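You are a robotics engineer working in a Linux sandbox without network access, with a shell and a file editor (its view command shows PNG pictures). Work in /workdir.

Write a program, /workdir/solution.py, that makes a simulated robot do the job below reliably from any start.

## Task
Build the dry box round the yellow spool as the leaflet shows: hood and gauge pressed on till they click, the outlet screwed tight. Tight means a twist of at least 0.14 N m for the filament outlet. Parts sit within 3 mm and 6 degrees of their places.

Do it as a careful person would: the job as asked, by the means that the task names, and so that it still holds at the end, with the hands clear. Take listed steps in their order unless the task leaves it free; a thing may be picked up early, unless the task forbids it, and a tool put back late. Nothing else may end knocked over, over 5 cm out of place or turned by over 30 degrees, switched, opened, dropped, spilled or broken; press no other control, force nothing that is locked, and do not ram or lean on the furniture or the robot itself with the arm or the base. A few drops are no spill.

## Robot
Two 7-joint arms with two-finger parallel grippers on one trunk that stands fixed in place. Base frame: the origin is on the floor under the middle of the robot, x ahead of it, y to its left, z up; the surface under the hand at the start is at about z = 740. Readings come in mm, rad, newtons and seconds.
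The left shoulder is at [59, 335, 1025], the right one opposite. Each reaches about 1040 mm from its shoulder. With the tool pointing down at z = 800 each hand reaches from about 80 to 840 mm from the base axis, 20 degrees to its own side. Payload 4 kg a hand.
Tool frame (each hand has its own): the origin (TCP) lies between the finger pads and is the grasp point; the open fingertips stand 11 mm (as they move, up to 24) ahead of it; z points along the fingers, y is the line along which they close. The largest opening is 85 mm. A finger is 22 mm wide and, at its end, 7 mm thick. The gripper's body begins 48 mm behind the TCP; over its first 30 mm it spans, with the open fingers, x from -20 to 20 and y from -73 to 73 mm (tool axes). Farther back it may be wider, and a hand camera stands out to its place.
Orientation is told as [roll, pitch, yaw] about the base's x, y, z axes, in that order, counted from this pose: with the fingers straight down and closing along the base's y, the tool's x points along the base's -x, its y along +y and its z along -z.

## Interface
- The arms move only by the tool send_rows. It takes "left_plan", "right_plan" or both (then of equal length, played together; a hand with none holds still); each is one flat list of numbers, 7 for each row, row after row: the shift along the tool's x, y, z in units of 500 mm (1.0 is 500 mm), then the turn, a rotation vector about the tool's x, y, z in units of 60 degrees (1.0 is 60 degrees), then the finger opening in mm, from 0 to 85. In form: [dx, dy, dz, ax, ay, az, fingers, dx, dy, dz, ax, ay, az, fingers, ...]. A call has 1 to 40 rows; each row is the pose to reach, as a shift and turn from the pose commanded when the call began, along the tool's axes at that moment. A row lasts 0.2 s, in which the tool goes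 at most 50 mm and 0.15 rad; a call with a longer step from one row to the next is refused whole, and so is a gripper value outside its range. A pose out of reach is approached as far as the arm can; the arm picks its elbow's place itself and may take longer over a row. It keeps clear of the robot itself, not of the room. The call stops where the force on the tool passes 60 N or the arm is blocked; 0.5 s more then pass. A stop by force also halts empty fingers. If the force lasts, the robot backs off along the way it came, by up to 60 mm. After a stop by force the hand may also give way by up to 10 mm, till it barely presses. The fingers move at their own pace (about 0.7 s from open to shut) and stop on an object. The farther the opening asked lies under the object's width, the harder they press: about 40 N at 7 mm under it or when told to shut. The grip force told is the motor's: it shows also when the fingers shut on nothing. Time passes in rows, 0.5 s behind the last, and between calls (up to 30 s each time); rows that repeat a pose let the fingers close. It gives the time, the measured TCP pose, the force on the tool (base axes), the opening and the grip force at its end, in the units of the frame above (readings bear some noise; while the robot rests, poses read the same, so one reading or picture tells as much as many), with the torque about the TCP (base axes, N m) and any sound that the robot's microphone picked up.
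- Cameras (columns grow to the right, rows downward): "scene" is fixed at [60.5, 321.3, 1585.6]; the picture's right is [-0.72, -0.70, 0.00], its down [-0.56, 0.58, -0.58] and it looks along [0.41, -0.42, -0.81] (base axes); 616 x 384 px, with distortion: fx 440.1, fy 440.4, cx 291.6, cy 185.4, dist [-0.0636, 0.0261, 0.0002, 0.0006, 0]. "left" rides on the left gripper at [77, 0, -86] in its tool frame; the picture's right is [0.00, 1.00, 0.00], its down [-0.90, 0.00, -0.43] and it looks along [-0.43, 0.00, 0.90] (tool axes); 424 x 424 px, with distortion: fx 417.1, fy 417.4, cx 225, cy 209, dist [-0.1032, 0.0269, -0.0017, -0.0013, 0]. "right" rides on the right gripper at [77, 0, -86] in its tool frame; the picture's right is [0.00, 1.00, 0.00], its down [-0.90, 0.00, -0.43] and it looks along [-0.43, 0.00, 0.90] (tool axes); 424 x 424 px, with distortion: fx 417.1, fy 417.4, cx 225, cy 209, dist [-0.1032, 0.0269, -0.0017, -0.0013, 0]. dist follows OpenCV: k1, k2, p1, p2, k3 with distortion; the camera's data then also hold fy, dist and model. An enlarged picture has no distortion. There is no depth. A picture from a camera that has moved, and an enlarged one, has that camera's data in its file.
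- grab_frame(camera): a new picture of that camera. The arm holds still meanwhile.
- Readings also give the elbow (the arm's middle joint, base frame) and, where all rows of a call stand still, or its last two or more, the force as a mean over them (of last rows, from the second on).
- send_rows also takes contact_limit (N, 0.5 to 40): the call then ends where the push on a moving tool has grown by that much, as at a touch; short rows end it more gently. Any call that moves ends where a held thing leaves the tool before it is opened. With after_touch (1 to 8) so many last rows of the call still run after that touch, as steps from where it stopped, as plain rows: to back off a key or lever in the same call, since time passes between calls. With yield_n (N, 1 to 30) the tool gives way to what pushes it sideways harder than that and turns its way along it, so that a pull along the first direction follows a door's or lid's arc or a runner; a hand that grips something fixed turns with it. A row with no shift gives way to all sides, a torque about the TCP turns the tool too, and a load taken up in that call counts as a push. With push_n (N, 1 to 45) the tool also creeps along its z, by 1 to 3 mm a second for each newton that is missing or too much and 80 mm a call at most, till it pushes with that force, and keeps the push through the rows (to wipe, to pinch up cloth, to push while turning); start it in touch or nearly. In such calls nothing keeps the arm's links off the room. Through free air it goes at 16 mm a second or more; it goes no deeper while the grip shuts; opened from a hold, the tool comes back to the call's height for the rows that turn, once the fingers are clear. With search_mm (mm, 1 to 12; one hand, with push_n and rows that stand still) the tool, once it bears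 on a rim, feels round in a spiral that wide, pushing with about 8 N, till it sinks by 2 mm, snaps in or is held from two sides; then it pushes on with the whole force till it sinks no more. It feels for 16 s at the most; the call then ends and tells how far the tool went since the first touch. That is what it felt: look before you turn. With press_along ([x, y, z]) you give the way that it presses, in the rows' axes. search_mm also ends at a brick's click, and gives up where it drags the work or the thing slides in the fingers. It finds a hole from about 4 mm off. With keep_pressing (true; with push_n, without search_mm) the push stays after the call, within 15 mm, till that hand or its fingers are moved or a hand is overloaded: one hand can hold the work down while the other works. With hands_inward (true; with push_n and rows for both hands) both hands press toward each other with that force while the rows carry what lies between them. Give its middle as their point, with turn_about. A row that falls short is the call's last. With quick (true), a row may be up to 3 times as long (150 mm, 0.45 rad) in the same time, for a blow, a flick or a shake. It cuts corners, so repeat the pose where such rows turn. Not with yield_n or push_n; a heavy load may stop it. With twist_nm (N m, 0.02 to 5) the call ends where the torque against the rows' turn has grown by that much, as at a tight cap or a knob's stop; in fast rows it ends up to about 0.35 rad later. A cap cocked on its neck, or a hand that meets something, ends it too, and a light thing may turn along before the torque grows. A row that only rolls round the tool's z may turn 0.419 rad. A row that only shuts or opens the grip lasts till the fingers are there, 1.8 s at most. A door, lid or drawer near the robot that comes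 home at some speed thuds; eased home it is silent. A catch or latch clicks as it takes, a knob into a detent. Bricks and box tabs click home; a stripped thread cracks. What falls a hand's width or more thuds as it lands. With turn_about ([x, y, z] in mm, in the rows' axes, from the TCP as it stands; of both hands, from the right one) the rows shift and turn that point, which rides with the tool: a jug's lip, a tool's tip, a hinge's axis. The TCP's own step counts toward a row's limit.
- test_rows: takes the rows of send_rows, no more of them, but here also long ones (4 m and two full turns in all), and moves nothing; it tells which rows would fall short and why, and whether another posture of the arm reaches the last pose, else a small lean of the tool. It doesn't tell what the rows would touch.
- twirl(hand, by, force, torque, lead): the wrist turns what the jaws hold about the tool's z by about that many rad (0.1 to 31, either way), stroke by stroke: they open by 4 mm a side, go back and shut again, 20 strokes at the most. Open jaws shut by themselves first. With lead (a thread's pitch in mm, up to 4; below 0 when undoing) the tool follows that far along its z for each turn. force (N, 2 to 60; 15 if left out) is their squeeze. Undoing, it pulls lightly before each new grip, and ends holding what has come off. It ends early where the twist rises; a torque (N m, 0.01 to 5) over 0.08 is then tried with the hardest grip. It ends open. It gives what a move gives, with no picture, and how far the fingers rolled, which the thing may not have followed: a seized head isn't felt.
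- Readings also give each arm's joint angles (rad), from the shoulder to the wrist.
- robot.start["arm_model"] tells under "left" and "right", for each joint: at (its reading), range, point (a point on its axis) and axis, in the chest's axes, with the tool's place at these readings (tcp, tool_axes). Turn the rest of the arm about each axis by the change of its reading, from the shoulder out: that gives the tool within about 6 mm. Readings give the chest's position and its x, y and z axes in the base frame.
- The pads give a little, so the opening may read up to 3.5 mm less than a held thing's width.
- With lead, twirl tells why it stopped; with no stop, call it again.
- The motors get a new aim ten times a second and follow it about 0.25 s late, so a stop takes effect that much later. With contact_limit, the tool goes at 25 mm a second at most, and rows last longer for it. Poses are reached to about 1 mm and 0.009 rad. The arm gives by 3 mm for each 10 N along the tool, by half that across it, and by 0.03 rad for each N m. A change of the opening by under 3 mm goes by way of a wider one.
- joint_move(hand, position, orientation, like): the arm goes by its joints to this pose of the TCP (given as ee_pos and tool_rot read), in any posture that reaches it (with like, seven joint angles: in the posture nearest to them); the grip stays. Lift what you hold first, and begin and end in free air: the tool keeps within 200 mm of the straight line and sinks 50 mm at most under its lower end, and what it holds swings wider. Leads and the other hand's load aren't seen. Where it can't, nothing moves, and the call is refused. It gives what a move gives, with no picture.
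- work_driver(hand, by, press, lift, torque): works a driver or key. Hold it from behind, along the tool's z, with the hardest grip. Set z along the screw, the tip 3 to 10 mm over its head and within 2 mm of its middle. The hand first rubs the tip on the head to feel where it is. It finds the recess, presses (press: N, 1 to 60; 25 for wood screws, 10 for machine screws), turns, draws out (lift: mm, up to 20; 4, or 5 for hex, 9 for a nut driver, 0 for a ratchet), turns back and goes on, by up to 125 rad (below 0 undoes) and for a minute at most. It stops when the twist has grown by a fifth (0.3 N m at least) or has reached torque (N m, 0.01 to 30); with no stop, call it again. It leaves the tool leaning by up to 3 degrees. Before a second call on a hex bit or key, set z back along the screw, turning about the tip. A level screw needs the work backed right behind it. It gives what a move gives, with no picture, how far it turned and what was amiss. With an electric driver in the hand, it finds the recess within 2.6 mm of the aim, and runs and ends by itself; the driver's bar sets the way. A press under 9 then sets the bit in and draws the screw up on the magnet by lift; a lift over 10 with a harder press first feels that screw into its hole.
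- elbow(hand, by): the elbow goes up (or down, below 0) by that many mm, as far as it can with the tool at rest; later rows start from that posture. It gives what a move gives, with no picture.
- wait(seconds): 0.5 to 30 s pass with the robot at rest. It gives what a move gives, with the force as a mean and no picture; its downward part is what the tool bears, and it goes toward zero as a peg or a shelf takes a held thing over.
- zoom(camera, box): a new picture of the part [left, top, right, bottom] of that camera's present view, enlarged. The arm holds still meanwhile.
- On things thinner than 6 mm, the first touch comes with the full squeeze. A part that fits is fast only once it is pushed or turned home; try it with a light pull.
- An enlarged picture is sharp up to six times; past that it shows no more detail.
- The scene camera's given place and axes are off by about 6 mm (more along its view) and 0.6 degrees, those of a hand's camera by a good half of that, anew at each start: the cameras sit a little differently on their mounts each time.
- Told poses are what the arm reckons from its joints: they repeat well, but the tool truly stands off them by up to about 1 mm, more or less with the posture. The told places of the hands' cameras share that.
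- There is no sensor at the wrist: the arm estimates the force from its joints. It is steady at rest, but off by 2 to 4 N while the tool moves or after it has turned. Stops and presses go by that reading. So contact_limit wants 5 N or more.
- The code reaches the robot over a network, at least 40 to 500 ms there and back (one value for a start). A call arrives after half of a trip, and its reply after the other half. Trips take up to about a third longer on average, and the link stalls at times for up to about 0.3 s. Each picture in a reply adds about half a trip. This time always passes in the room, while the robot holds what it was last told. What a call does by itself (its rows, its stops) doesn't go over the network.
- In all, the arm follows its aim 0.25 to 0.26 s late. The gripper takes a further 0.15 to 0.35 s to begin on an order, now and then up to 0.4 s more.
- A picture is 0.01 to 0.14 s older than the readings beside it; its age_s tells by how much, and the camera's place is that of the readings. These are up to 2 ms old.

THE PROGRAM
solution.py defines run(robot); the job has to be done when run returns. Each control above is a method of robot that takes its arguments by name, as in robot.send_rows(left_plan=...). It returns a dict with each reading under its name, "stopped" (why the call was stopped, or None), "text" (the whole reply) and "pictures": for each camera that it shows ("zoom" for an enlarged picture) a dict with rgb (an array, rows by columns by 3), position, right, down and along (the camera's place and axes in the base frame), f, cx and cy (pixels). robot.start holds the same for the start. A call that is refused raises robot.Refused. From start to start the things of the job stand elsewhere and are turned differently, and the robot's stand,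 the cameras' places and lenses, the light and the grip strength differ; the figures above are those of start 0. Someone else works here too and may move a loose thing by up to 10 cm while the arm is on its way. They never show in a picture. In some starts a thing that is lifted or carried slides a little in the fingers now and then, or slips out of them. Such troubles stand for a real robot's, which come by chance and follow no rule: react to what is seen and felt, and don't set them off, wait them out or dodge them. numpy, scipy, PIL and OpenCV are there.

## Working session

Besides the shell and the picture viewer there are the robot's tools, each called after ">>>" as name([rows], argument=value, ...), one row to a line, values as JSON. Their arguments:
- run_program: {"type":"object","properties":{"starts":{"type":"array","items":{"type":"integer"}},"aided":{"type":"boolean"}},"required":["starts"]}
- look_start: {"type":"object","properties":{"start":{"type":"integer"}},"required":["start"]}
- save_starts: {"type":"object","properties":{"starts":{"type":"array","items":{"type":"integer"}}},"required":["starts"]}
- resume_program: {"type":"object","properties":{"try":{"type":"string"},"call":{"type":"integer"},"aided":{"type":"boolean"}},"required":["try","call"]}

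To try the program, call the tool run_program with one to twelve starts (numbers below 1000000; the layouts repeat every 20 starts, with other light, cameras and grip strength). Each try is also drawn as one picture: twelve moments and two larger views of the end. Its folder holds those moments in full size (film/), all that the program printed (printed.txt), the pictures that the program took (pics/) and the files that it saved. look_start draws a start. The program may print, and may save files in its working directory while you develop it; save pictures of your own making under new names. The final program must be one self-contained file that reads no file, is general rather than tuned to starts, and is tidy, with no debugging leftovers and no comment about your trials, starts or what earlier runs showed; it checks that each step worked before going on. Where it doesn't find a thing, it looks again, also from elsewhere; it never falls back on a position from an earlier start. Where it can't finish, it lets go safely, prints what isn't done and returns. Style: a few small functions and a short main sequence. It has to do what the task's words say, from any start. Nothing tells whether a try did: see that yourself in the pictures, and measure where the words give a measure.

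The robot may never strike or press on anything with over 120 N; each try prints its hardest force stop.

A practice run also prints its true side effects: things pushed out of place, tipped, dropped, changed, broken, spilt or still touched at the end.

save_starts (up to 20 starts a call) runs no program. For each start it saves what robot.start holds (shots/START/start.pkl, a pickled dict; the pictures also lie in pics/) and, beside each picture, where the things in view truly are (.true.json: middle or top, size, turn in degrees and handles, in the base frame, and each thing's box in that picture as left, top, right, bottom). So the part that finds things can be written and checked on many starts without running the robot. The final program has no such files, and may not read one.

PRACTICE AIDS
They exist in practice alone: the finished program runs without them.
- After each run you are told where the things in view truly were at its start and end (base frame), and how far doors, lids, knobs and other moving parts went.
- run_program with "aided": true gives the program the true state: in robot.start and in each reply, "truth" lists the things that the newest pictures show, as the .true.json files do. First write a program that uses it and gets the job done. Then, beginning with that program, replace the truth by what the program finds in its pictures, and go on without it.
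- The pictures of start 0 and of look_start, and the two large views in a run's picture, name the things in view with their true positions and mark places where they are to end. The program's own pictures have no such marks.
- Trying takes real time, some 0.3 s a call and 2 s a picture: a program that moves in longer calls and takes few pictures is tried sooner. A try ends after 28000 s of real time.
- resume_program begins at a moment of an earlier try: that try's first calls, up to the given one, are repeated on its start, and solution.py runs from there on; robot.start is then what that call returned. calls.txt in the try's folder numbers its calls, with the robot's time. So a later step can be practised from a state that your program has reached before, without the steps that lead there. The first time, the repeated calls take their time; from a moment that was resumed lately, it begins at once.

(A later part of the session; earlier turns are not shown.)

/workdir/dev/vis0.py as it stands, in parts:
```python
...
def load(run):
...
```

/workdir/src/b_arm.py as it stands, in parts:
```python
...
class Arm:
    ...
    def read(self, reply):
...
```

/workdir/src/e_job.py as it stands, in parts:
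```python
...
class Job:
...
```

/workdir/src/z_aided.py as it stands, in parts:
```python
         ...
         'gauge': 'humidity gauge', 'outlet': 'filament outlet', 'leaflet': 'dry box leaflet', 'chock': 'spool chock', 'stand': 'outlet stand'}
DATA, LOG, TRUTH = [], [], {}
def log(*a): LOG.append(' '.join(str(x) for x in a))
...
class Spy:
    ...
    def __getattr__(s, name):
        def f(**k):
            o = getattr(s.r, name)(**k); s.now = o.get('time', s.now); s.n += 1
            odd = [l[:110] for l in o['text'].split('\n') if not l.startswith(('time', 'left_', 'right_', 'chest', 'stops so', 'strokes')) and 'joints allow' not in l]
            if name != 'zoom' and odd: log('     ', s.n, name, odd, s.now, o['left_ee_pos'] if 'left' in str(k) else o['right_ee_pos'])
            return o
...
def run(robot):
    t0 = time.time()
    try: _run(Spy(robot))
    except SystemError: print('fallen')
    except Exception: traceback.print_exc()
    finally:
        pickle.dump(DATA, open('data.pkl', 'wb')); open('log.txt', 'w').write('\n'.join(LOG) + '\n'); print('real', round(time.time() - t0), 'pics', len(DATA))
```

>>> run_program(starts=[1,2,4,5,6,7,8,9,10,11,12,14], aided=true)

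```text
start 1: the program ran to its end; ended at 73 s after 47 calls; force stops 0; side effects: none; picture: runs/026_start1/film.png
truly, at the start (base frame, mm): dry box base middle [433.0, -3.0, 760.0], turned -98.0 degrees; spool roller middle [348.0, 153.0, 753.0], turned -79.0 degrees; spool roller middle [352.0, 285.0, 753.0], turned -95.0 degrees; desiccant pod middle [432.0, -282.0, 749.0], turned -86.0 degrees; small filament spool middle [590.0, 192.0, 817.0], turned -13.0 degrees; dry box hood middle [551.0, -147.0, 840.0], turned 93.0 degrees; humidity gauge middle [345.0, -260.0, 749.0], turned -96.0 degrees; filament outlet middle [335.0, 48.0, 754.0], turned 71.0 degrees; spool chock middle [590.0, 192.0, 753.0], turned -13.0 degrees; dry box leaflet middle [813.0, -94.0, 873.0], turned -93.0 degrees; outlet stand middle [325.0, -30.0, 747.0], turned -90.0 degrees; red motor lead middle [449.0, -450.0, 743.0]
truly, at the end (base frame, mm): dry box base middle [433.0, -3.0, 760.0], turned -98.0 degrees; spool roller middle [348.0, 153.0, 753.0], turned -79.0 degrees; spool roller middle [352.0, 285.0, 753.0], turned -95.0 degrees; desiccant pod middle [431.0, -115.0, 749.0], turned 106.0 degrees; small filament spool middle [590.0, 192.0, 817.0], turned -13.0 degrees; dry box hood middle [551.0, -147.0, 840.0], turned 93.0 degrees; humidity gauge middle [345.0, -260.0, 749.0], turned -96.0 degrees; filament outlet middle [335.0, 48.0, 754.0], turned 71.0 degrees; outlet stand middle [325.0, -30.0, 747.0], turned -90.0 degrees; spool chock middle [590.0, 192.0, 753.0], turned -13.0 degrees
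Trying the pod again: the right hand fell short
Trying the pod again: no hand can take the pod
Trying the pod again: no hand can take the pod
Trying the pod again: no hand can take the pod
Not done: the pod is not fitted
real 124 pics 19

start 2: the program ran to its end; ended at 49 s after 41 calls; force stops 0; side effects: none; picture: runs/026_start2/film.png
truly, at the start (base frame, mm): dry box base middle [519.0, -28.0, 760.0], turned -93.0 degrees; spool roller middle [365.0, 57.0, 753.0], turned -106.0 degrees; spool roller middle [524.0, 233.0, 753.0], turned -63.0 degrees; desiccant pod middle [669.0, -34.0, 749.0], turned -88.0 degrees; small filament spool middle [595.0, 139.0, 817.0], turned -18.0 degrees; dry box hood middle [514.0, -245.0, 840.0], turned -100.0 degrees; humidity gauge middle [410.0, -263.0, 749.0], turned -172.0 degrees; filament outlet middle [433.0, -17.0, 754.0], turned -174.0 degrees; outlet stand middle [375.0, -80.0, 747.0], turned -90.0 degrees; spool chock middle [595.0, 139.0, 753.0], turned -18.0 degrees; dry box leaflet middle [844.0, -42.0, 873.0], turned -83.0 degrees; red motor lead middle [499.0, -500.0, 743.0]; red plug middle [375.0, -474.0, 746.0], turned 90.0 degrees
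truly, at the end (base frame, mm): dry box base middle [519.0, -28.0, 760.0], turned -93.0 degrees; spool roller middle [365.0, 57.0, 753.0], turned -106.0 degrees; spool roller middle [524.0, 233.0, 753.0], turned -63.0 degrees; desiccant pod middle [669.0, -34.0, 749.0], turned -88.0 degrees; small filament spool middle [595.0, 139.0, 817.0], turned -18.0 degrees; dry box hood middle [514.0, -245.0, 840.0], turned -100.0 degrees; humidity gauge middle [410.0, -263.0, 749.0], turned -172.0 degrees; filament outlet middle [433.0, -17.0, 754.0], turned -174.0 degrees
Trying the pod again: the right hand fell short
Trying the pod again: the right hand fell short
Trying the pod again: the right hand fell short
Trying the pod again: the right hand fell short
Not done: the pod is not fitted
real 66 pics 16

start 4: the program ran to its end; ended at 259 s after 177 calls; force stops 0; side effects: db hood is still touched; picture: runs/026_start4/film.png
truly, at the start (base frame, mm): dry box base middle [551.0, 27.0, 760.0], turned 165.0 degrees; spool roller middle [342.0, 73.0, 753.0], turned -122.0 degrees; spool roller middle [320.0, 165.0, 753.0], turned -93.0 degrees; desiccant pod middle [377.0, -250.0, 749.0], turned 117.0 degrees; small filament spool middle [486.0, 197.0, 817.0], turned -11.0 degrees; dry box hood middle [539.0, -293.0, 840.0], turned -48.0 degrees; humidity gauge middle [308.0, -108.0, 749.0], turned 142.0 degrees; filament outlet middle [421.0, -102.0, 754.0], turned -47.0 degrees; spool chock middle [486.0, 197.0, 753.0], turned -11.0 degrees; outlet stand middle [325.0, -30.0, 747.0], turned -90.0 degrees; dry box leaflet middle [808.0, -9.0, 873.0], turned -94.0 degrees; red motor lead middle [449.0, -450.0, 743.0]
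truly, at the end (base frame, mm): dry box base middle [551.0, 27.0, 760.0], turned 165.0 degrees; spool roller middle [510.0, 38.0, 774.0], turned 165.0 degrees; spool roller middle [591.0, 15.0, 774.0], turned -15.0 degrees; desiccant pod middle [551.0, 27.0, 759.0], turned -149.0 degrees; small filament spool middle [613.0, 136.0, 762.0], turned -7.0 degrees; dry box hood middle [251.0, -25.0, 824.0], turned 0.0 degrees; humidity gauge middle [308.0, -108.0, 749.0], turned 142.0 degrees; filament outlet middle [421.0, -102.0, 754.0], turned -47.0 degrees; dry box leaflet middle [808.0, -9.0, 873.0], turned -94.0 degrees; outlet stand middle [325.0, -30.0, 747.0], turned -90.0 degrees
Trying the pod again: the right hand fell short
Trying the hood again: the right hand fell short
Trying the hood again: the right hand fell short
Trying the hood again: the right hand fell short
Trying the hood again: the right hand fell short
Not done: the hood is not fitted
real 261 pics 54

start 5: the program ran to its end; ended at 386 s after 234 calls; force stops 0; side effects: none; picture: runs/026_start5/film.png
truly, at the start (base frame, mm): dry box base middle [588.0, -30.0, 760.0], turned 81.0 degrees; spool roller middle [355.0, 73.0, 753.0], turned -125.0 degrees; spool roller middle [469.0, 128.0, 753.0], turned -65.0 degrees; desiccant pod middle [451.0, 36.0, 749.0], turned -152.0 degrees; small filament spool middle [578.0, 247.0, 817.0], turned -30.0 degrees; dry box hood middle [640.0, -320.0, 840.0], turned 114.0 degrees; humidity gauge middle [362.0, -270.0, 749.0], turned 61.0 degrees; filament outlet middle [434.0, -300.0, 754.0], turned 166.0 degrees; spool chock middle [578.0, 247.0, 753.0], turned -30.0 degrees; outlet stand middle [325.0, -30.0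, 747.0], turned -90.0 degrees; red motor lead middle [449.0, -450.0, 743.0]; dry box leaflet middle [800.0, 41.0, 873.0], turned -82.0 degrees; red plug middle [325.0, -424.0, 746.0], turned 90.0 degrees
truly, at the end (base frame, mm): dry box base middle [587.0, -31.0, 760.0], turned 81.0 degrees; spool roller middle [581.0, -73.0, 774.0], turned -99.0 degrees; spool roller middle [594.0, 11.0, 774.0], turned 81.0 degrees; desiccant pod middle [588.0, -31.0, 759.0], turned -116.0 degrees; small filament spool middle [588.0, -31.0, 842.0], turned -99.0 degrees; dry box hood middle [587.0, -31.0, 851.0], turned -99.0 degrees; humidity gauge middle [595.0, 19.0, 932.0], turned 93.0 degrees; filament outlet middle [579.0, -84.0, 940.0], turned 165.0 degrees; dry box leaflet middle [800.0, 41.0, 873.0], turned -82.0 degrees; outlet stand middle [325.0, -30.0, 747.0], turned -90.0 degrees; spool chock middle [578.0, 247.0, 753.0], turned -30.0 degrees
Traceback (most recent call last):
  File "solution.py", line 712, in run
    try: _run(Spy(robot))
         ~~~~^^^^^^^^^^^^
  File "solution.py", line 603, in run
    job.build(part)
    ~~~~~~~~~^^^^^^
  File "solution.py", line 586, in build
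    return self.fit(part)
           ~~~~~~~~^^^^^^
  File "solution.py", line 568, in fit
    self.screw_tight(arm, part)
    ~~~~~~~~~~~~~~~~^^^^^^^^^^^
  File "solution.py", line 543, in screw_tight
    self.click_hood_again(part.host)
    ~~~~~~~~~~~~~~~~~~~~~^^^^^^^^^^^
  File "solution.py", line 521, in click_hood_again
    hold = self.approach(hood)
  File "solution.py", line 696, in g
    out = f(self, *a, **k); show(self, a, out); return out
  File "solution.py", line 419, in approach
    hold = self.plan(part, arms)
  File "solution.py", line 382, in plan
    holds = list(self.holds(part, arms, True))
  File "solution.py", line 375, in holds
    placing = (self.best_seat(arm, part, grip)[0] + 12 * abs(yaw_of(local)) if final else
               ~~~~~~~~~~~~~~^^^^^^^^^^^^^^^^^
  File "solution.py", line 348, in best_seat
    return min(options, key=lambda o: o[0])
ValueError: min() iterable argument is empty
real 409 pics 72

start 6: the program ran to its end; ended at 468 s after 247 calls; force stops 0; side effects: none; picture: runs/026_start6/film.png
truly, at the start (base frame, mm): dry box base middle [504.0, 13.0, 760.0], turned -71.0 degrees; spool roller middle [387.0, 232.0, 753.0], turned -67.0 degrees; spool roller middle [314.0, 307.0, 753.0], turned -111.0 degrees; desiccant pod middle [379.0, 90.0, 749.0], turned 29.0 degrees; small filament spool middle [515.0, 300.0, 817.0], turned -47.0 degrees; dry box hood middle [366.0, -137.0, 840.0], turned -93.0 degrees; humidity gauge middle [274.0, -70.0, 749.0], turned 150.0 degrees; filament outlet middle [453.0, -189.0, 754.0], turned -57.0 degrees; spool chock middle [515.0, 300.0, 753.0], turned -47.0 degrees; outlet stand middle [275.0, 20.0, 747.0], turned -90.0 degrees; dry box leaflet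 middle [748.0, 134.0, 873.0], turned -96.0 degrees; red motor lead middle [399.0, -400.0, 743.0]
truly, at the end (base frame, mm): dry box base middle [506.0, 12.0, 760.0], turned -71.0 degrees; spool roller middle [491.0, 52.0, 774.0], turned -71.0 degrees; spool roller middle [519.0, -28.0, 774.0], turned 109.0 degrees; small filament spool middle [506.0, 12.0, 842.0], turned -71.0 degrees; dry box hood middle [506.0, 12.0, 851.0], turned -71.0 degrees; humidity gauge middle [489.0, 59.0, 932.0], turned 139.0 degrees; filament outlet middle [523.0, -39.0, 939.0], turned 18.0 degrees; dry box leaflet middle [748.0, 134.0, 873.0], turned -96.0 degrees; outlet stand middle [275.0, 20.0, 747.0], turned -90.0 degrees; spool chock middle [515.0, 300.0, 753.0], turned -47.0 degrees
Traceback (most recent call last):
  File "solution.py", line 712, in run
    try: _run(Spy(robot))
         ~~~~^^^^^^^^^^^^
  File "solution.py", line 603, in run
    job.build(part)
    ~~~~~~~~~^^^^^^
  File "solution.py", line 586, in build
    return self.fit(part)
           ~~~~~~~~^^^^^^
  File "solution.py", line 568, in fit
    self.screw_tight(arm, part)
    ~~~~~~~~~~~~~~~~^^^^^^^^^^^
  File "solution.py", line 543, in screw_tight
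    self.click_hood_again(part.host)
    ~~~~~~~~~~~~~~~~~~~~~^^^^^^^^^^^
  File "solution.py", line 521, in click_hood_again
    hold = self.approach(hood)
  File "solution.py", line 696, in g
    out = f(self, *a, **k); show(self, a, out); return out
  File "solution.py", line 419, in approach
    hold = self.plan(part, arms)
  File "solution.py", line 382, in plan
    holds = list(self.holds(part, arms, True))
  File "solution.py", line 375, in holds
    placing = (self.best_seat(arm, part, grip)[0] + 12 * abs(yaw_of(local)) if final else
               ~~~~~~~~~~~~~~^^^^^^^^^^^^^^^^^
  File "solution.py", line 348, in best_seat
    return min(options, key=lambda o: o[0])
ValueError: min() iterable argument is empty
real 438 pics 75

start 7: the program ran to its end; ended at 77 s after 41 calls; force stops 0; side effects: none; picture: runs/026_start7/film.png
truly, at the start (base frame, mm): dry box base middle [551.0, 34.0, 760.0], turned -83.0 degrees; spool roller middle [417.0, 112.0, 753.0], turned -98.0 degrees; spool roller middle [527.0, 297.0, 753.0], turned -106.0 degrees; desiccant pod middle [650.0, -162.0, 749.0], turned -143.0 degrees; small filament spool middle [641.0, 253.0, 817.0], turned -52.0 degrees; dry box hood middle [608.0, -283.0, 840.0], turned -150.0 degrees; humidity gauge middle [436.0, 36.0, 749.0], turned -45.0 degrees; filament outlet middle [673.0, -77.0, 754.0], turned 126.0 degrees; outlet stand middle [425.0, -30.0, 747.0], turned -90.0 degrees; spool chock middle [641.0, 253.0, 753.0], turned -52.0 degrees; dry box leaflet middle [856.0, 10.0, 873.0], turned -89.0 degrees
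truly, at the end (base frame, mm): dry box base middle [551.0, 34.0, 760.0], turned -83.0 degrees; spool roller middle [417.0, 112.0, 753.0], turned -98.0 degrees; spool roller middle [527.0, 297.0, 753.0], turned -106.0 degrees; desiccant pod middle [650.0, -162.0, 749.0], turned -143.0 degrees; small filament spool middle [641.0, 253.0, 817.0], turned -52.0 degrees; dry box hood middle [608.0, -283.0, 840.0], turned -150.0 degrees; humidity gauge middle [436.0, 36.0, 749.0], turned -45.0 degrees; filament outlet middle [673.0, -77.0, 754.0], turned 126.0 degrees
Trying the pod again: the right hand fell short
Trying the pod again: the right hand fell short
Trying the pod again: the right hand fell short
Trying the pod again: the right hand fell short
Not done: the pod is not fitted
real 122 pics 16

start 8: the program ran to its end; ended at 83 s after 50 calls; force stops 0; side effects: none; picture: runs/026_start8/film.png
truly, at the start (base frame, mm): dry box base middle [588.0, 0.0, 760.0], turned -73.0 degrees; spool roller middle [413.0, 34.0, 753.0], turned -61.0 degrees; spool roller middle [499.0, 266.0, 753.0], turned -111.0 degrees; desiccant pod middle [466.0, -138.0, 749.0], turned 128.0 degrees; small filament spool middle [613.0, 246.0, 817.0], turned -48.0 degrees; dry box hood middle [637.0, -293.0, 840.0], turned 16.0 degrees; humidity gauge middle [611.0, -167.0, 749.0], turned 130.0 degrees; filament outlet middle [717.0, 140.0, 754.0], turned -129.0 degrees; spool chock middle [613.0, 246.0, 753.0], turned -48.0 degrees; outlet stand middle [425.0, -30.0, 747.0], turned -90.0 degrees; red plug middle [425.0, -424.0, 746.0], turned 90.0 degrees; red motor lead middle [549.0, -450.0, 743.0]; red plug middle [425.0, -476.0, 746.0], turned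 90.0 degrees; dry box leaflet middle [887.0, -10.0, 873.0], turned -91.0 degrees
truly, at the end (base frame, mm): dry box base middle [653.0, -44.0, 760.0], turned -78.0 degrees; spool roller middle [413.0, 34.0, 753.0], turned -61.0 degrees; spool roller middle [499.0, 266.0, 753.0], turned -111.0 degrees; desiccant pod middle [475.0, -50.0, 749.0], turned 100.0 degrees; small filament spool middle [613.0, 246.0, 817.0], turned -48.0 degrees; dry box hood middle [637.0, -293.0, 840.0], turned 16.0 degrees; humidity gauge middle [611.0, -167.0, 749.0], turned 130.0 degrees; filament outlet middle [717.0, 140.0, 754.0], turned -129.0 degrees; outlet stand middle [425.0, -30.0, 747.0], turned -90.0 degrees; dry box leaflet middle [887.0, -10.0, 873.0], turned -91.0 degrees; spool chock middle [613.0, 246.0, 753.0], turned -48.0 degrees; red plug middle [425.0, -476.0, 746.0], turned 90.0 degrees; red plug middle [425.0, -424.0, 746.0], turned 90.0 degrees; green plug middle [409.0, -619.0, 746.0], turned 0.0 degrees; green plug middle [461.0, -619.0, 746.0], turned 0.0 degrees; red motor lead middle [549.0, -450.0, 743.0]
Trying the pod again: the left hand fell short
Trying the pod again: the left hand fell short
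Trying the pod again: stopped in row 16 (left hand): the held thing left the tool
Trying the pod again: no hand can take the pod
Not done: the pod is not fitted
real 96 pics 19

start 9: the program ran to its end; ended at 139 s after 83 calls; force stops 0; side effects: none; picture: runs/026_start9/film.png
truly, at the start (base frame, mm): dry box base middle [393.0, -50.0, 760.0], turned -93.0 degrees; spool roller middle [406.0, 112.0, 753.0], turned -104.0 degrees; spool roller middle [286.0, 203.0, 753.0], turned -86.0 degrees; desiccant pod middle [524.0, -39.0, 749.0], turned 110.0 degrees; small filament spool middle [478.0, 202.0, 817.0], turned -22.0 degrees; dry box hood middle [505.0, -314.0, 840.0], turned 25.0 degrees; humidity gauge middle [303.0, -196.0, 749.0], turned 102.0 degrees; filament outlet middle [490.0, -127.0, 754.0], turned -94.0 degrees; spool chock middle [478.0, 202.0, 753.0], turned -22.0 degrees; outlet stand middle [275.0, -80.0, 747.0], turned -90.0 degrees; dry box leaflet middle [762.0, 58.0, 873.0], turned -88.0 degrees; red motor lead middle [399.0, -500.0, 743.0]; red plug middle [275.0, -474.0, 746.0], turned 90.0 degrees
truly, at the end (base frame, mm): dry box base middle [393.0, -50.0, 760.0], turned -93.0 degrees; spool roller middle [406.0, 164.0, 753.0], turned 76.0 degrees; spool roller middle [286.0, 203.0, 753.0], turned -86.0 degrees; desiccant pod middle [393.0, -50.0, 759.0], turned 92.0 degrees; small filament spool middle [478.0, 202.0, 817.0], turned -22.0 degrees; dry box hood middle [505.0, -314.0, 840.0], turned 25.0 degrees; humidity gauge middle [303.0, -196.0, 749.0], turned 102.0 degrees; filament outlet middle [490.0, -127.0, 754.0], turned -94.0 degrees
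Trying the pod again: the left hand fell short
Trying the pod again: the left hand fell short
Trying the roller again: stopped in row 12 (right hand): the held thing left the tool
Trying the roller again: no hand can take the roller
Trying the roller again: no hand can take the roller
Trying the roller again: no hand can take the roller
Not done: the roller is not fitted
real 145 pics 27

start 10: the program ran to its end; ended at 52 s after 41 calls; force stops 0; side effects: none; picture: runs/026_start10/film.png
truly, at the start (base frame, mm): dry box base middle [459.0, -66.0, 760.0], turned 2.0 degrees; spool roller middle [319.0, 151.0, 753.0], turned -57.0 degrees; spool roller middle [323.0, 243.0, 753.0], turned -58.0 degrees; desiccant pod middle [305.0, -290.0, 749.0], turned -68.0 degrees; small filament spool middle [485.0, 208.0, 817.0], turned -28.0 degrees; dry box hood middle [535.0, -284.0, 840.0], turned 46.0 degrees; humidity gauge middle [357.0, 34.0, 749.0], turned -63.0 degrees; filament outlet middle [482.0, 79.0, 754.0], turned 79.0 degrees; outlet stand middle [275.0, -30.0, 747.0], turned -90.0 degrees; spool chock middle [485.0, 208.0, 753.0], turned -28.0 degrees; dry box leaflet middle [768.0, -27.0, 873.0], turned -92.0 degrees
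truly, at the end (base frame, mm): dry box base middle [459.0, -66.0, 760.0], turned 2.0 degrees; spool roller middle [319.0, 151.0, 753.0], turned -57.0 degrees; spool roller middle [323.0, 243.0, 753.0], turned -58.0 degrees; small filament spool middle [485.0, 208.0, 817.0], turned -28.0 degrees; dry box hood middle [535.0, -284.0, 840.0], turned 46.0 degrees; humidity gauge middle [357.0, 34.0, 749.0], turned -63.0 degrees; filament outlet middle [482.0, 79.0, 754.0], turned 79.0 degrees; red plug middle [275.0, -476.0, 746.0], turned 90.0 degrees; red plug middle [275.0, -424.0, 746.0], turned 90.0 degrees; red motor lead middle [399.0, -450.0, 743.0]; green plug middle [311.0, -619.0, 746.0], turned 0.0 degrees; green plug middle [259.0, -619.0, 746.0], turned 0.0 degrees; stepper driver unit middle [410.0, -715.0, 757.0], turned -90.0 degrees; green motor lead middle [285.0, -744.0, 743.0]
Trying the pod again: the left hand fell short
Trying the pod again: the left hand fell short
Trying the pod again: the left hand fell short
Trying the pod again: the left hand fell short
Not done: the pod is not fitted
real 82 pics 16

start 11: the program ran to its end; ended at 349 s after 194 calls; force stops 0; side effects: none; picture: runs/026_start11/film.png
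truly, at the start (base frame, mm): dry box base middle [542.0, 90.0, 760.0], turned 140.0 degrees; spool roller middle [312.0, 90.0, 753.0], turned -106.0 degrees; spool roller middle [318.0, 288.0, 753.0], turned -122.0 degrees; desiccant pod middle [361.0, -93.0, 749.0], turned 147.0 degrees; small filament spool middle [483.0, 300.0, 817.0], turned -34.0 degrees; dry box hood middle [328.0, -242.0, 840.0], turned 88.0 degrees; humidity gauge middle [557.0, -144.0, 749.0], turned -168.0 degrees; filament outlet middle [296.0, -55.0, 754.0], turned -139.0 degrees; outlet stand middle [325.0, 20.0, 747.0], turned -90.0 degrees; spool chock middle [483.0, 300.0, 753.0], turned -34.0 degrees; red plug middle [325.0, -374.0, 746.0], turned 90.0 degrees
truly, at the end (base frame, mm): dry box base middle [542.0, 89.0, 760.0], turned 140.0 degrees; spool roller middle [510.0, 117.0, 774.0], turned -40.0 degrees; spool roller middle [575.0, 62.0, 774.0], turned 140.0 degrees; desiccant pod middle [543.0, 90.0, 759.0], turned 107.0 degrees; small filament spool middle [542.0, 89.0, 842.0], turned -40.0 degrees; dry box hood middle [542.0, 89.0, 850.0], turned 140.0 degrees; humidity gauge middle [541.0, -66.0, 763.0], turned 148.0 degrees; filament outlet middle [296.0, -55.0, 754.0], turned -139.0 degrees; dry box leaflet middle [775.0, 97.0, 873.0], turned -93.0 degrees; outlet stand middle [325.0, 20.0, 747.0], turned -90.0 degrees; spool chock middle [484.0, 300.0, 753.0], turned -34.0 degrees
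Trying the gauge again: the right hand fell short
Trying the gauge again: the right hand fell short
Trying the gauge again: the right hand fell short
Trying the gauge again: the right hand fell short
Not done: the gauge is not fitted
real 321 pics 59

start 12: the program ran to its end; ended at 81 s after 47 calls; force stops 0; side effects: none; picture: runs/026_start12/film.png
truly, at the start (base frame, mm): dry box base middle [571.0, -3.0, 760.0], turned -6.0 degrees; spool roller middle [374.0, -5.0, 753.0], turned -63.0 degrees; spool roller middle [385.0, 132.0, 753.0], turned -63.0 degrees; desiccant pod middle [386.0, -188.0, 749.0], turned 145.0 degrees; small filament spool middle [596.0, 201.0, 817.0], turned -20.0 degrees; dry box hood middle [585.0, -231.0, 840.0], turned -156.0 degrees; humidity gauge middle [361.0, -299.0, 749.0], turned -4.0 degrees; filament outlet middle [530.0, -90.0, 754.0], turned 154.0 degrees; outlet stand middle [375.0, -80.0, 747.0], turned -90.0 degrees; spool chock middle [596.0, 201.0, 753.0], turned -20.0 degrees
truly, at the end (base frame, mm): dry box base middle [571.0, -3.0, 760.0], turned -6.0 degrees; spool roller middle [374.0, -5.0, 753.0], turned -63.0 degrees; spool roller middle [385.0, 132.0, 753.0], turned -63.0 degrees; desiccant pod middle [423.0, -168.0, 762.0], turned -139.0 degrees; small filament spool middle [596.0, 201.0, 817.0], turned -20.0 degrees; dry box hood middle [585.0, -231.0, 840.0], turned -156.0 degrees; humidity gauge middle [361.0, -299.0, 749.0], turned -4.0 degrees; filament outlet middle [519.0, -195.0, 753.0], turned 43.0 degrees; outlet stand middle [375.0, -80.0, 747.0], turned -90.0 degrees; dry box leaflet middle [820.0, 5.0, 873.0], turned -93.0 degrees; spool chock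 middle [596.0, 201.0, 753.0], turned -20.0 degrees
Trying the pod again: the right hand fell short
Trying the pod again: no hand can take the pod
Trying the pod again: no hand can take the pod
Trying the pod again: no hand can take the pod
Not done: the pod is not fitted
real 100 pics 19

start 14: the program ran to its end; ended at 249 s after 140 calls; force stops 0; side effects: none; picture: runs/026_start14/film.png
truly, at the start (base frame, mm): dry box base middle [488.0, 109.0, 760.0], turned 26.0 degrees; spool roller middle [332.0, 149.0, 753.0], turned -92.0 degrees; spool roller middle [330.0, 306.0, 753.0], turned -55.0 degrees; desiccant pod middle [357.0, -187.0, 749.0], turned -103.0 degrees; small filament spool middle [469.0, 266.0, 817.0], turned 1.0 degrees; dry box hood middle [498.0, -174.0, 840.0], turned 2.0 degrees; humidity gauge middle [559.0, -16.0, 749.0], turned 48.0 degrees; filament outlet middle [438.0, -290.0, 754.0], turned -118.0 degrees; outlet stand middle [325.0, 20.0, 747.0], turned -90.0 degrees; spool chock middle [469.0, 266.0, 753.0], turned 1.0 degrees
truly, at the end (base frame, mm): dry box base middle [487.0, 110.0, 760.0], turned 27.0 degrees; spool roller middle [449.0, 91.0, 774.0], turned -153.0 degrees; spool roller middle [525.0, 128.0, 783.0], turned 32.0 degrees; desiccant pod middle [488.0, 109.0, 759.0], turned -31.0 degrees; small filament spool middle [469.0, 266.0, 817.0], turned 1.0 degrees; dry box hood middle [498.0, -174.0, 840.0], turned 2.0 degrees; humidity gauge middle [559.0, -16.0, 749.0], turned 48.0 degrees; red plug middle [325.0, -426.0, 746.0], turned 90.0 degrees; green plug middle [309.0, -570.0, 746.0], turned 0.0 degrees; green plug middle [361.0, -570.0, 746.0], turned 0.0 degrees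; red plug middle [325.0, -374.0, 746.0], turned 90.0 degrees; red motor lead middle [449.0, -400.0, 743.0]; green motor lead middle [335.0, -694.0, 743.0]; stepper driver unit middle [460.0, -665.0, 757.0], turned -90.0 degrees; spool chock middle [469.0, 266.0, 753.0], turned 1.0 degrees
Trying the roller again: the roller does not go into its place
Trying the roller again: no hand can take the roller
Trying the roller again: no hand can take the roller
Trying the roller again: no hand can take the roller
Not done: the roller is not fitted
real 249 pics 44
```

```bash
cd /workdir/runs; for s in 1 2 10 12; do echo == $s; cut -c1-330 026_start$s/log.txt | head -9; done; sed -n 20,26p 026_start2/calls.txt | cut -c1-200
```

```text
== 1
survey [('chock', False)]
PICK pod right [ 432. -282.  770.] twist 0.66 lean 0.0 cost 9 True t 34.9
  held pod w 43.5 [ 0.4 -0.  -0.2] 0 z 786 t 42.9
      35 send_rows ['right hand out of reach, approached as far as the arm can: row 17 (row 17: joint 1 at its end (1 is at the sho'] 47.5 [433.4, -37.7, 824.2]
      44 send_rows ['right hand out of reach, approached as far as the arm can: row 1 (row 1: joint 1 at its end (1 is at the shoul'] 66.7 [435.3, -38.0, 1053.3]
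      46 send_rows ['right hand out of reach, approached as far as the arm can: row 2 (row 2: joint 1 at its end (1 is at the shoul'] 72.5 [437.0, -39.1, 1065.4]
      47 send_rows ['right hand out of reach, approached as far as the arm can: row 1 (row 1: joint 1 at its end (1 is at the shoul'] 73.4 [438.5, -40.3, 1078.1]
== 2
survey [('chock', False)]
      26 send_rows ['right hand out of reach, approached as far as the arm can: row 11 (row 11: joint 6, 7 at its end (1 is at the '] 32.1 [435.2, -221.7, 1188.0]
      28 send_rows ['right hand out of reach, approached as far as the arm can: row 1 (row 1: joint 6, 7 at its end (1 is at the sh'] 34.3 [433.9, -221.7, 1190.4]
      29 send_rows ['right hand out of reach, approached as far as the arm can: row 1 (row 1: joint 6, 7 at its end (1 is at the sh'] 35.2 [433.4, -221.6, 1192.7]
      30 send_rows ['right hand out of reach, approached as far as the arm can: row 2 (row 2: joint 6, 7 at its end (1 is at the sh'] 36.8 [440.3, -214.9, 1191.2]
      32 send_rows ['right hand out of reach, approached as far as the arm can: row 1 (row 1: joint 6, 7 at its end (1 is at the sh'] 38.8 [439.4, -214.6, 1193.5]
      33 send_rows ['right hand out of reach, approached as far as the arm can: row 1 (row 1: joint 6, 7 at its end (1 is at the sh'] 39.7 [439.0, -214.2, 1195.7]
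      34 send_rows ['right hand out of reach, approached as far as the arm can: row 2 (row 2: joint 6, 7 at its end (1 is at the sh'] 41.2 [445.5, -208.1, 1194.5]
      36 send_rows ['right hand out of reach, approached as far as the arm can: row 1 (row 1: joint 6, 7 at its end (1 is at the sh'] 43.2 [445.5, -208.1, 1195.7]
== 10
survey [('chock', False)]
      26 send_rows ['left hand out of reach, approached as far as the arm can: row 15 (row 15: joint 1, 6, 7 at its end (1 is at th'] 35.6 [299.5, 58.7, 1188.6]
      28 send_rows ['left hand out of reach, approached as far as the arm can: row 2 (row 2: joint 1, 6, 7 at its end (1 is at the '] 37.7 [298.6, 60.9, 1199.2]
      29 send_rows ['left hand out of reach, approached as far as the arm can: row 1 (row 1: joint 1, 6, 7 at its end (1 is at the '] 38.5 [298.2, 62.5, 1204.2]
      30 send_rows ['left hand out of reach, approached as far as the arm can: row 2 (row 2: joint 1, 6, 7 at its end (1 is at the '] 40.1 [298.3, 62.5, 1204.1]
      32 send_rows ['left hand out of reach, approached as far as the arm can: row 1 (row 1: joint 1, 6, 7 at its end (1 is at the '] 42.0 [297.9, 61.5, 1206.2]
      33 send_rows ['left hand out of reach, approached as far as the arm can: row 1 (row 1: joint 1, 6, 7 at its end (1 is at the '] 42.8 [297.2, 61.0, 1207.9]
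      34 send_rows ['left hand out of reach, approached as far as the arm can: row 2 (row 2: joint 1, 6, 7 at its end (1 is at the '] 44.3 [297.3, 61.1, 1208.0]
      36 send_rows ['left hand out of reach, approached as far as the arm can: row 1 (row 1: joint 1, 6, 7 at its end (1 is at the '] 46.3 [296.6, 60.3, 1210.1]
== 12
survey [('leaflet', False), ('chock', False)]
PICK pod right [ 386. -188.  770.] twist 0.64 lean 0.0 cost 0 True t 39.9
  held pod w 43.6 [0.1 0.9 0.3] 0 z 786 t 48.9
      35 send_rows ['right hand out of reach, approached as far as the arm can: row 14 (row 14: joint 1 at its end (1 is at the sho'] 53.3 [531.9, -43.1, 823.3]
      40 send_rows ['right hand out of reach, approached as far as the arm can: row 2 (row 2: joint 1, 7 at its end (1 is at the sh'] 65.1 [531.1, -45.4, 918.2]
      43 send_rows ['right hand out of reach, approached as far as the arm can: row 1 (row 1: joint 1, 7 at its end (1 is at the sh'] 72.7 [530.0, -48.1, 953.2]
      44 send_rows ['right hand out of reach, approached as far as the arm can: row 1 (row 1: joint 1, 7 at its end (1 is at the sh'] 73.8 [529.3, -50.5, 975.2]
      46 send_rows ['right hand out of reach, approached as far as the arm can: row 2 (row 2: joint 1, 7 at its end (1 is at the sh'] 80.1 [527.7, -51.8, 990.2]
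      47 send_rows ['right hand out of reach, approached as far as the arm can: row 1 (row 1: joint 1, 7 at its end (1 is at the sh'] 81.1 [526.6, -52.5, 1001.3]
20 17.1 s zoom
21 20.1 s send_rows
22 20.3 s zoom
23 20.6 s zoom
24 20.9 s zoom
25 29.2 s send_rows
26 32.1 s send_rows
```

```bash
cd /workdir; python - <<'E'
import pickle,numpy as np
for s in (0,1,2,10,12,17):
    st=pickle.load(open(f'shots/{s}/start.pkl','rb'))
    print(s,st['left_joint angles'],st['right_joint angles'],st['chest position'])
m=st['arm_model']
for h in ('left','right'):
    print(h,{k:v for k,v in m[h].items() if k!='joints'} if isinstance(m[h],dict) else '')
    for j in m[h]['joints']: print('  ',j)
E
ls runs/026_start2 runs/026_start2/film
```

```text
0 [-0.11, 0.48, -0.63, 1.44, 0.284, 1.316, 2.602] [-0.653, 0.682, -1.189, 1.417, 0.632, 1.456, 2.618] [-0.2, -0.1, 1024.8]
1 [-0.614, 0.504, -1.185, 1.532, 0.469, 1.419, 2.541] [0.019, 0.569, -0.653, 1.292, 0.339, 1.391, 2.487] [0.0, 0.2, 1024.7]
2 [-0.241, 0.333, -0.586, 1.435, 0.183, 1.429, 2.793] [0.007, 0.557, -0.606, 1.388, 0.319, 1.295, 2.517] [-0.0, -0.0, 1024.7]
10 [-0.859, 0.565, -1.52, 1.506, 0.565, 1.597, 2.505] [0.351, 0.457, -0.377, 1.41, 0.169, 1.304, 2.403] [-0.0, -0.1, 1024.8]
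12 [-0.016, 0.346, -0.674, 1.48, 0.215, 1.391, 2.473] [-0.154, 0.309, -0.784, 1.47, 0.218, 1.452, 2.506] [0.1, -0.0, 1024.6]
17 [-0.197, 0.466, -0.651, 1.567, 0.297, 1.208, 2.632] [-0.33, 0.501, -0.946, 1.398, 0.403, 1.443, 2.536] [0.1, -0.1, 1024.7]
left {'at': [-0.1967, 0.46688, -0.65048, 1.56765, 0.29618, 1.20777, 2.63248], 'range': [[-3.05433, 3.05433], [-2.19911, 2.19911], [-3.05433, 3.05433], [0.03491, 2.53073], [-3.05433, 3.05433], [-2.04204, 2.04204], [-3.05433, 3.05433]], 'point': [[60.0, 330.0, -128.4], [59.0, 335.3, 0.0], [150.6, 360.0, 187.9], [241.0, 372.9, 377.5], [408.8, 272.5, 305.2], [495.3, 224.1, 267.5], [495.2, 224.0, 100.1]], 'axis': [[0.0, 0.0, -1.0], [-0.1955, 0.9807, 0.0], [0.4413, 0.088, 0.893], [0.3748, 0.8861, -0.2726], [0.8167, -0.4547, -0.3553], [0.4866, 0.8736, 0.0002], [-0.0001, 0.0003, -1.0]], 'slides': [False, False, False, False, False, False, False], 'tcp': [495.2, 224.1, -42.0], 'tool_axes': [[-1.0, -0.0009, 0.0001], [-0.0009, 1.0, 0.0003], [-0.0001, 0.0003, -1.0]]}
runs/026_start2:
calls.txt
data.pkl
film
film.png
log.txt
pics
printed.txt
solution.py

runs/026_start2/film:
00_0s.png
01_6s.png
02_6s.png
03_12s.png
04_20s.png
05_29s.png
06_29s.png
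07_34s.png
08_40s.png
09_46s.png
10_46s.png
11_49s.pngTraceback (most recent call last):
  File "<stdin>", line 8, in <module>
KeyError: 'joints'
```

View /workdir/runs/026_start12/film.png

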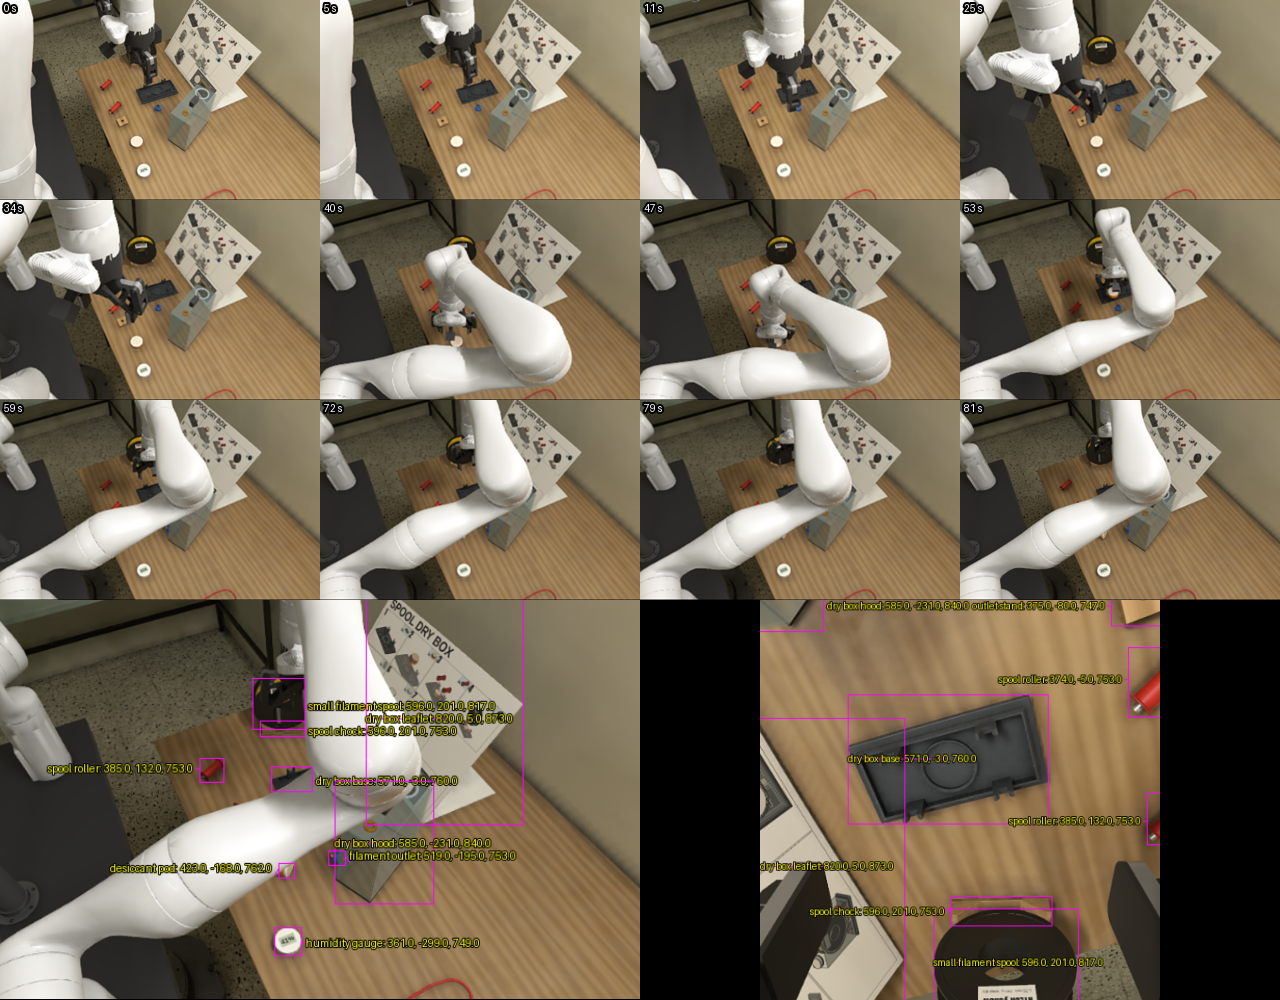

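```bash
cd /workdir/src; python - <<'E'
z=open('z_aided.py').read()
z=z.replace("""            if name != 'zoom' and odd:""","""            if name != 'zoom':
                h = 'left' if 'left' in str(k) else 'right'; JL.append(f"{s.n} {name[:5]} {h[0]} {np.round(o[h + '_ee_pos']).astype(int)} {np.round(o[h + '_tool_rot'], 2)} q {np.round(o[h + '_joint angles'], 2)} {np.round(o.get(h + '_elbow', 0)).astype(int)}")
            if name != 'zoom' and odd:""").replace("DATA, LOG, TRUTH = [], [], {}","DATA, LOG, TRUTH, JL = [], [], {}, []\nnp.set_printoptions(suppress=True, linewidth=200)").replace("print('real'","open('joints.txt', 'w').write('\\n'.join(JL) + '\\n'); print('real'")
open('z_aided.py','w').write(z)
E
cat a_head.py b_arm.py c_parts.py e_job.py z_aided.py > ../solution.py; cat >> ../solution.py <<'E'
def stop(*a): raise SystemError
Job.back_off = stop; Job.insert_ = Job.insert; Job.lower = stop
E
```

```text
(no output)
```

>>> run_program(starts=[2,12], aided=true)

```text
start 2: the program ran to its end; ended at 32 s after 26 calls; force stops 0; side effects: none; picture: runs/027_start2/film.png
truly, at the start (base frame, mm): dry box base middle [519.0, -28.0, 760.0], turned -93.0 degrees; spool roller middle [365.0, 57.0, 753.0], turned -106.0 degrees; spool roller middle [524.0, 233.0, 753.0], turned -63.0 degrees; desiccant pod middle [669.0, -34.0, 749.0], turned -88.0 degrees; small filament spool middle [595.0, 139.0, 817.0], turned -18.0 degrees; dry box hood middle [514.0, -245.0, 840.0], turned -100.0 degrees; humidity gauge middle [410.0, -263.0, 749.0], turned -172.0 degrees; filament outlet middle [433.0, -17.0, 754.0], turned -174.0 degrees; outlet stand middle [375.0, -80.0, 747.0], turned -90.0 degrees; spool chock middle [595.0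, 139.0, 753.0], turned -18.0 degrees; dry box leaflet middle [844.0, -42.0, 873.0], turned -83.0 degrees; red motor lead middle [499.0, -500.0, 743.0]; red plug middle [375.0, -474.0, 746.0], turned 90.0 degrees
truly, at the end (base frame, mm): dry box base middle [519.0, -28.0, 760.0], turned -93.0 degrees; spool roller middle [365.0, 57.0, 753.0], turned -106.0 degrees; spool roller middle [524.0, 233.0, 753.0], turned -63.0 degrees; desiccant pod middle [669.0, -34.0, 749.0], turned -88.0 degrees; small filament spool middle [595.0, 139.0, 817.0], turned -18.0 degrees; dry box hood middle [514.0, -245.0, 840.0], turned -100.0 degrees; humidity gauge middle [410.0, -263.0, 749.0], turned -172.0 degrees; filament outlet middle [433.0, -17.0, 754.0], turned -174.0 degrees
Trying the pod again: the right hand fell short
fallen
real 31 pics 16

start 12: the program ran to its end; ended at 53 s after 35 calls; force stops 0; side effects: db pod is still touched; picture: runs/027_start12/film.png
truly, at the start (base frame, mm): dry box base middle [571.0, -3.0, 760.0], turned -6.0 degrees; spool roller middle [374.0, -5.0, 753.0], turned -63.0 degrees; spool roller middle [385.0, 132.0, 753.0], turned -63.0 degrees; desiccant pod middle [386.0, -188.0, 749.0], turned 145.0 degrees; small filament spool middle [596.0, 201.0, 817.0], turned -20.0 degrees; dry box hood middle [585.0, -231.0, 840.0], turned -156.0 degrees; humidity gauge middle [361.0, -299.0, 749.0], turned -4.0 degrees; filament outlet middle [530.0, -90.0, 754.0], turned 154.0 degrees; outlet stand middle [375.0, -80.0, 747.0], turned -90.0 degrees; spool chock middle [596.0, 201.0, 753.0], turned -20.0 degrees
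truly, at the end (base frame, mm): dry box base middle [571.0, -3.0, 760.0], turned -6.0 degrees; spool roller middle [374.0, -5.0, 753.0], turned -63.0 degrees; spool roller middle [385.0, 132.0, 753.0], turned -63.0 degrees; desiccant pod middle [532.0, -43.0, 803.0], turned 153.0 degrees; small filament spool middle [596.0, 201.0, 817.0], turned -20.0 degrees; dry box hood middle [585.0, -231.0, 840.0], turned -156.0 degrees; humidity gauge middle [361.0, -299.0, 749.0], turned -4.0 degrees; filament outlet middle [530.0, -90.0, 754.0], turned 154.0 degrees; outlet stand middle [375.0, -80.0, 747.0], turned -90.0 degrees; spool chock middle [596.0, 201.0, 753.0], turned -20.0 degrees; dry box leaflet middle [820.0, 5.0, 873.0], turned -93.0 degrees
Trying the pod again: the right hand fell short
fallen
real 47 pics 19
```

```bash
cd /workdir/runs; cat 027_start2/joints.txt 027_start12/joints.txt
```

```text
3 send_ l [ 479  257 1071] [0. 0. 0.] q [-0.24  0.33 -0.59  1.44  0.18  1.43  2.79] [ 189  368 1424]
4 joint l [ 400  260 1100] [-0.   0.   0.2] q [ 0.08  0.09 -0.13  1.59  0.01  1.46  2.73] [  97  333 1444]
7 send_ r [ 521 -152 1070] [ 0. -0.  0.] q [ 0.02  0.51 -0.62  1.19  0.29  1.52  2.55] [ 264 -333 1393]
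8 joint r [ 400 -261 1100] [ 0.  -0.  -0.2] q [ 0.08  0.09 -0.13  1.6   0.01  1.46  2.73] [  95 -333 1444]
9 send_ l [ 290  169 1190] [ 0.   -0.01  0.1 ] q [ 0.26 -0.07 -0.32  1.46 -0.01  1.74  2.46] [  32  343 1444]
13 send_ r [ 290 -169 1190] [ 0.  -0.  -0.1] q [ 0.26 -0.07 -0.32  1.46 -0.02  1.74  2.46] [  33 -343 1445]
17 send_ l [ 289  330 1190] [-0.   0.  -0.7] q [ 1.66 -0.54  0.8   1.58  0.4   1.93  3.06] [  86  542 1387]
21 send_ r [ 291 -330 1190] [0.01 0.   0.7 ] q [ 1.67 -0.55  0.81  1.58  0.4   1.93  3.06] [  88 -542 1387]
25 send_ l [ 299  480 1100] [0.  0.  1.6] q [ 0.85 -0.28  1.1   1.78  0.25  1.5   1.75] [  -8  420 1430]
26 send_ r [ 434 -222 1188] [0.   0.   0.95] q [ 2.6  -0.71  1.25  1.21  0.77  2.05  3.06] [ 296 -460 1348]
3 send_ l [ 438  142 1070] [-0.  0.  0.] q [-0.02  0.34 -0.68  1.45  0.21  1.43  2.48] [ 196  339 1423]
4 joint l [ 400  260 1100] [-0.  -0.   0.2] q [ 0.06  0.09 -0.15  1.6   0.01  1.46  2.73] [  95  333 1444]
7 send_ r [ 429 -165 1082] [ 0.  0. -0.] q [-0.15  0.31 -0.78  1.47  0.22  1.45  2.51] [ 181 -356 1427]
8 joint r [ 400 -260 1100] [-0.  -0.  -0.2] q [ 0.06  0.08 -0.15  1.6   0.02  1.46  2.73] [  95 -333 1444]
9 send_ l [ 290  170 1190] [-0.   0.   0.1] q [ 0.24 -0.06 -0.33  1.45 -0.02  1.75  2.47] [  33  342 1445]
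13 send_ r [ 290 -170 1191] [ 0.   0.  -0.1] q [ 0.24 -0.06 -0.33  1.45 -0.02  1.75  2.47] [  34 -342 1445]
17 send_ l [ 290  330 1191] [-0.  -0.  -0.7] q [ 1.66 -0.54  0.81  1.58  0.4   1.93  3.06] [  86  541 1388]
21 send_ r [ 291 -330 1190] [0.  0.  0.7] q [ 1.66 -0.54  0.81  1.58  0.41  1.93  3.06] [  87 -541 1388]
25 send_ l [ 299  480 1101] [ 0.  -0.   1.6] q [ 0.85 -0.29  1.09  1.78  0.26  1.51  1.75] [  -9  422 1430]
26 send_ r [ 371 -214 1000] [ 0.   -0.    1.04] q [ 2.46 -0.87  1.23  1.92  0.81  1.58  2.81] [ 313 -524 1300]
28 send_ r [ 385 -188  835] [ 0.   -0.    1.04] q [ 2.66 -1.09  1.61  2.14  1.17  1.29  2.6 ] [ 392 -493 1226]
30 send_ r [ 386 -188  794] [0.   0.01 1.05] q [ 2.69 -1.16  1.7   2.17  1.28  1.25  2.55] [ 411 -485 1198]
31 send_ r [ 386 -188  770] [ 0.   -0.    1.05] q [ 2.7  -1.2   1.75  2.18  1.36  1.22  2.52] [ 419 -485 1181]
32 send_ r [ 386 -188  770] [ 0.   -0.    1.05] q [ 2.7  -1.2   1.75  2.19  1.36  1.22  2.52] [ 419 -484 1181]
33 send_ r [ 386 -188  786] [ 0.   -0.    1.05] q [ 2.69 -1.18  1.71  2.18  1.31  1.24  2.53] [ 413 -487 1192]
35 send_ r [532 -43 824] [0.   0.   1.19] q [ 3.06 -1.33  1.62  1.44  1.32  1.56  2.97] [ 467 -351 1132]
```

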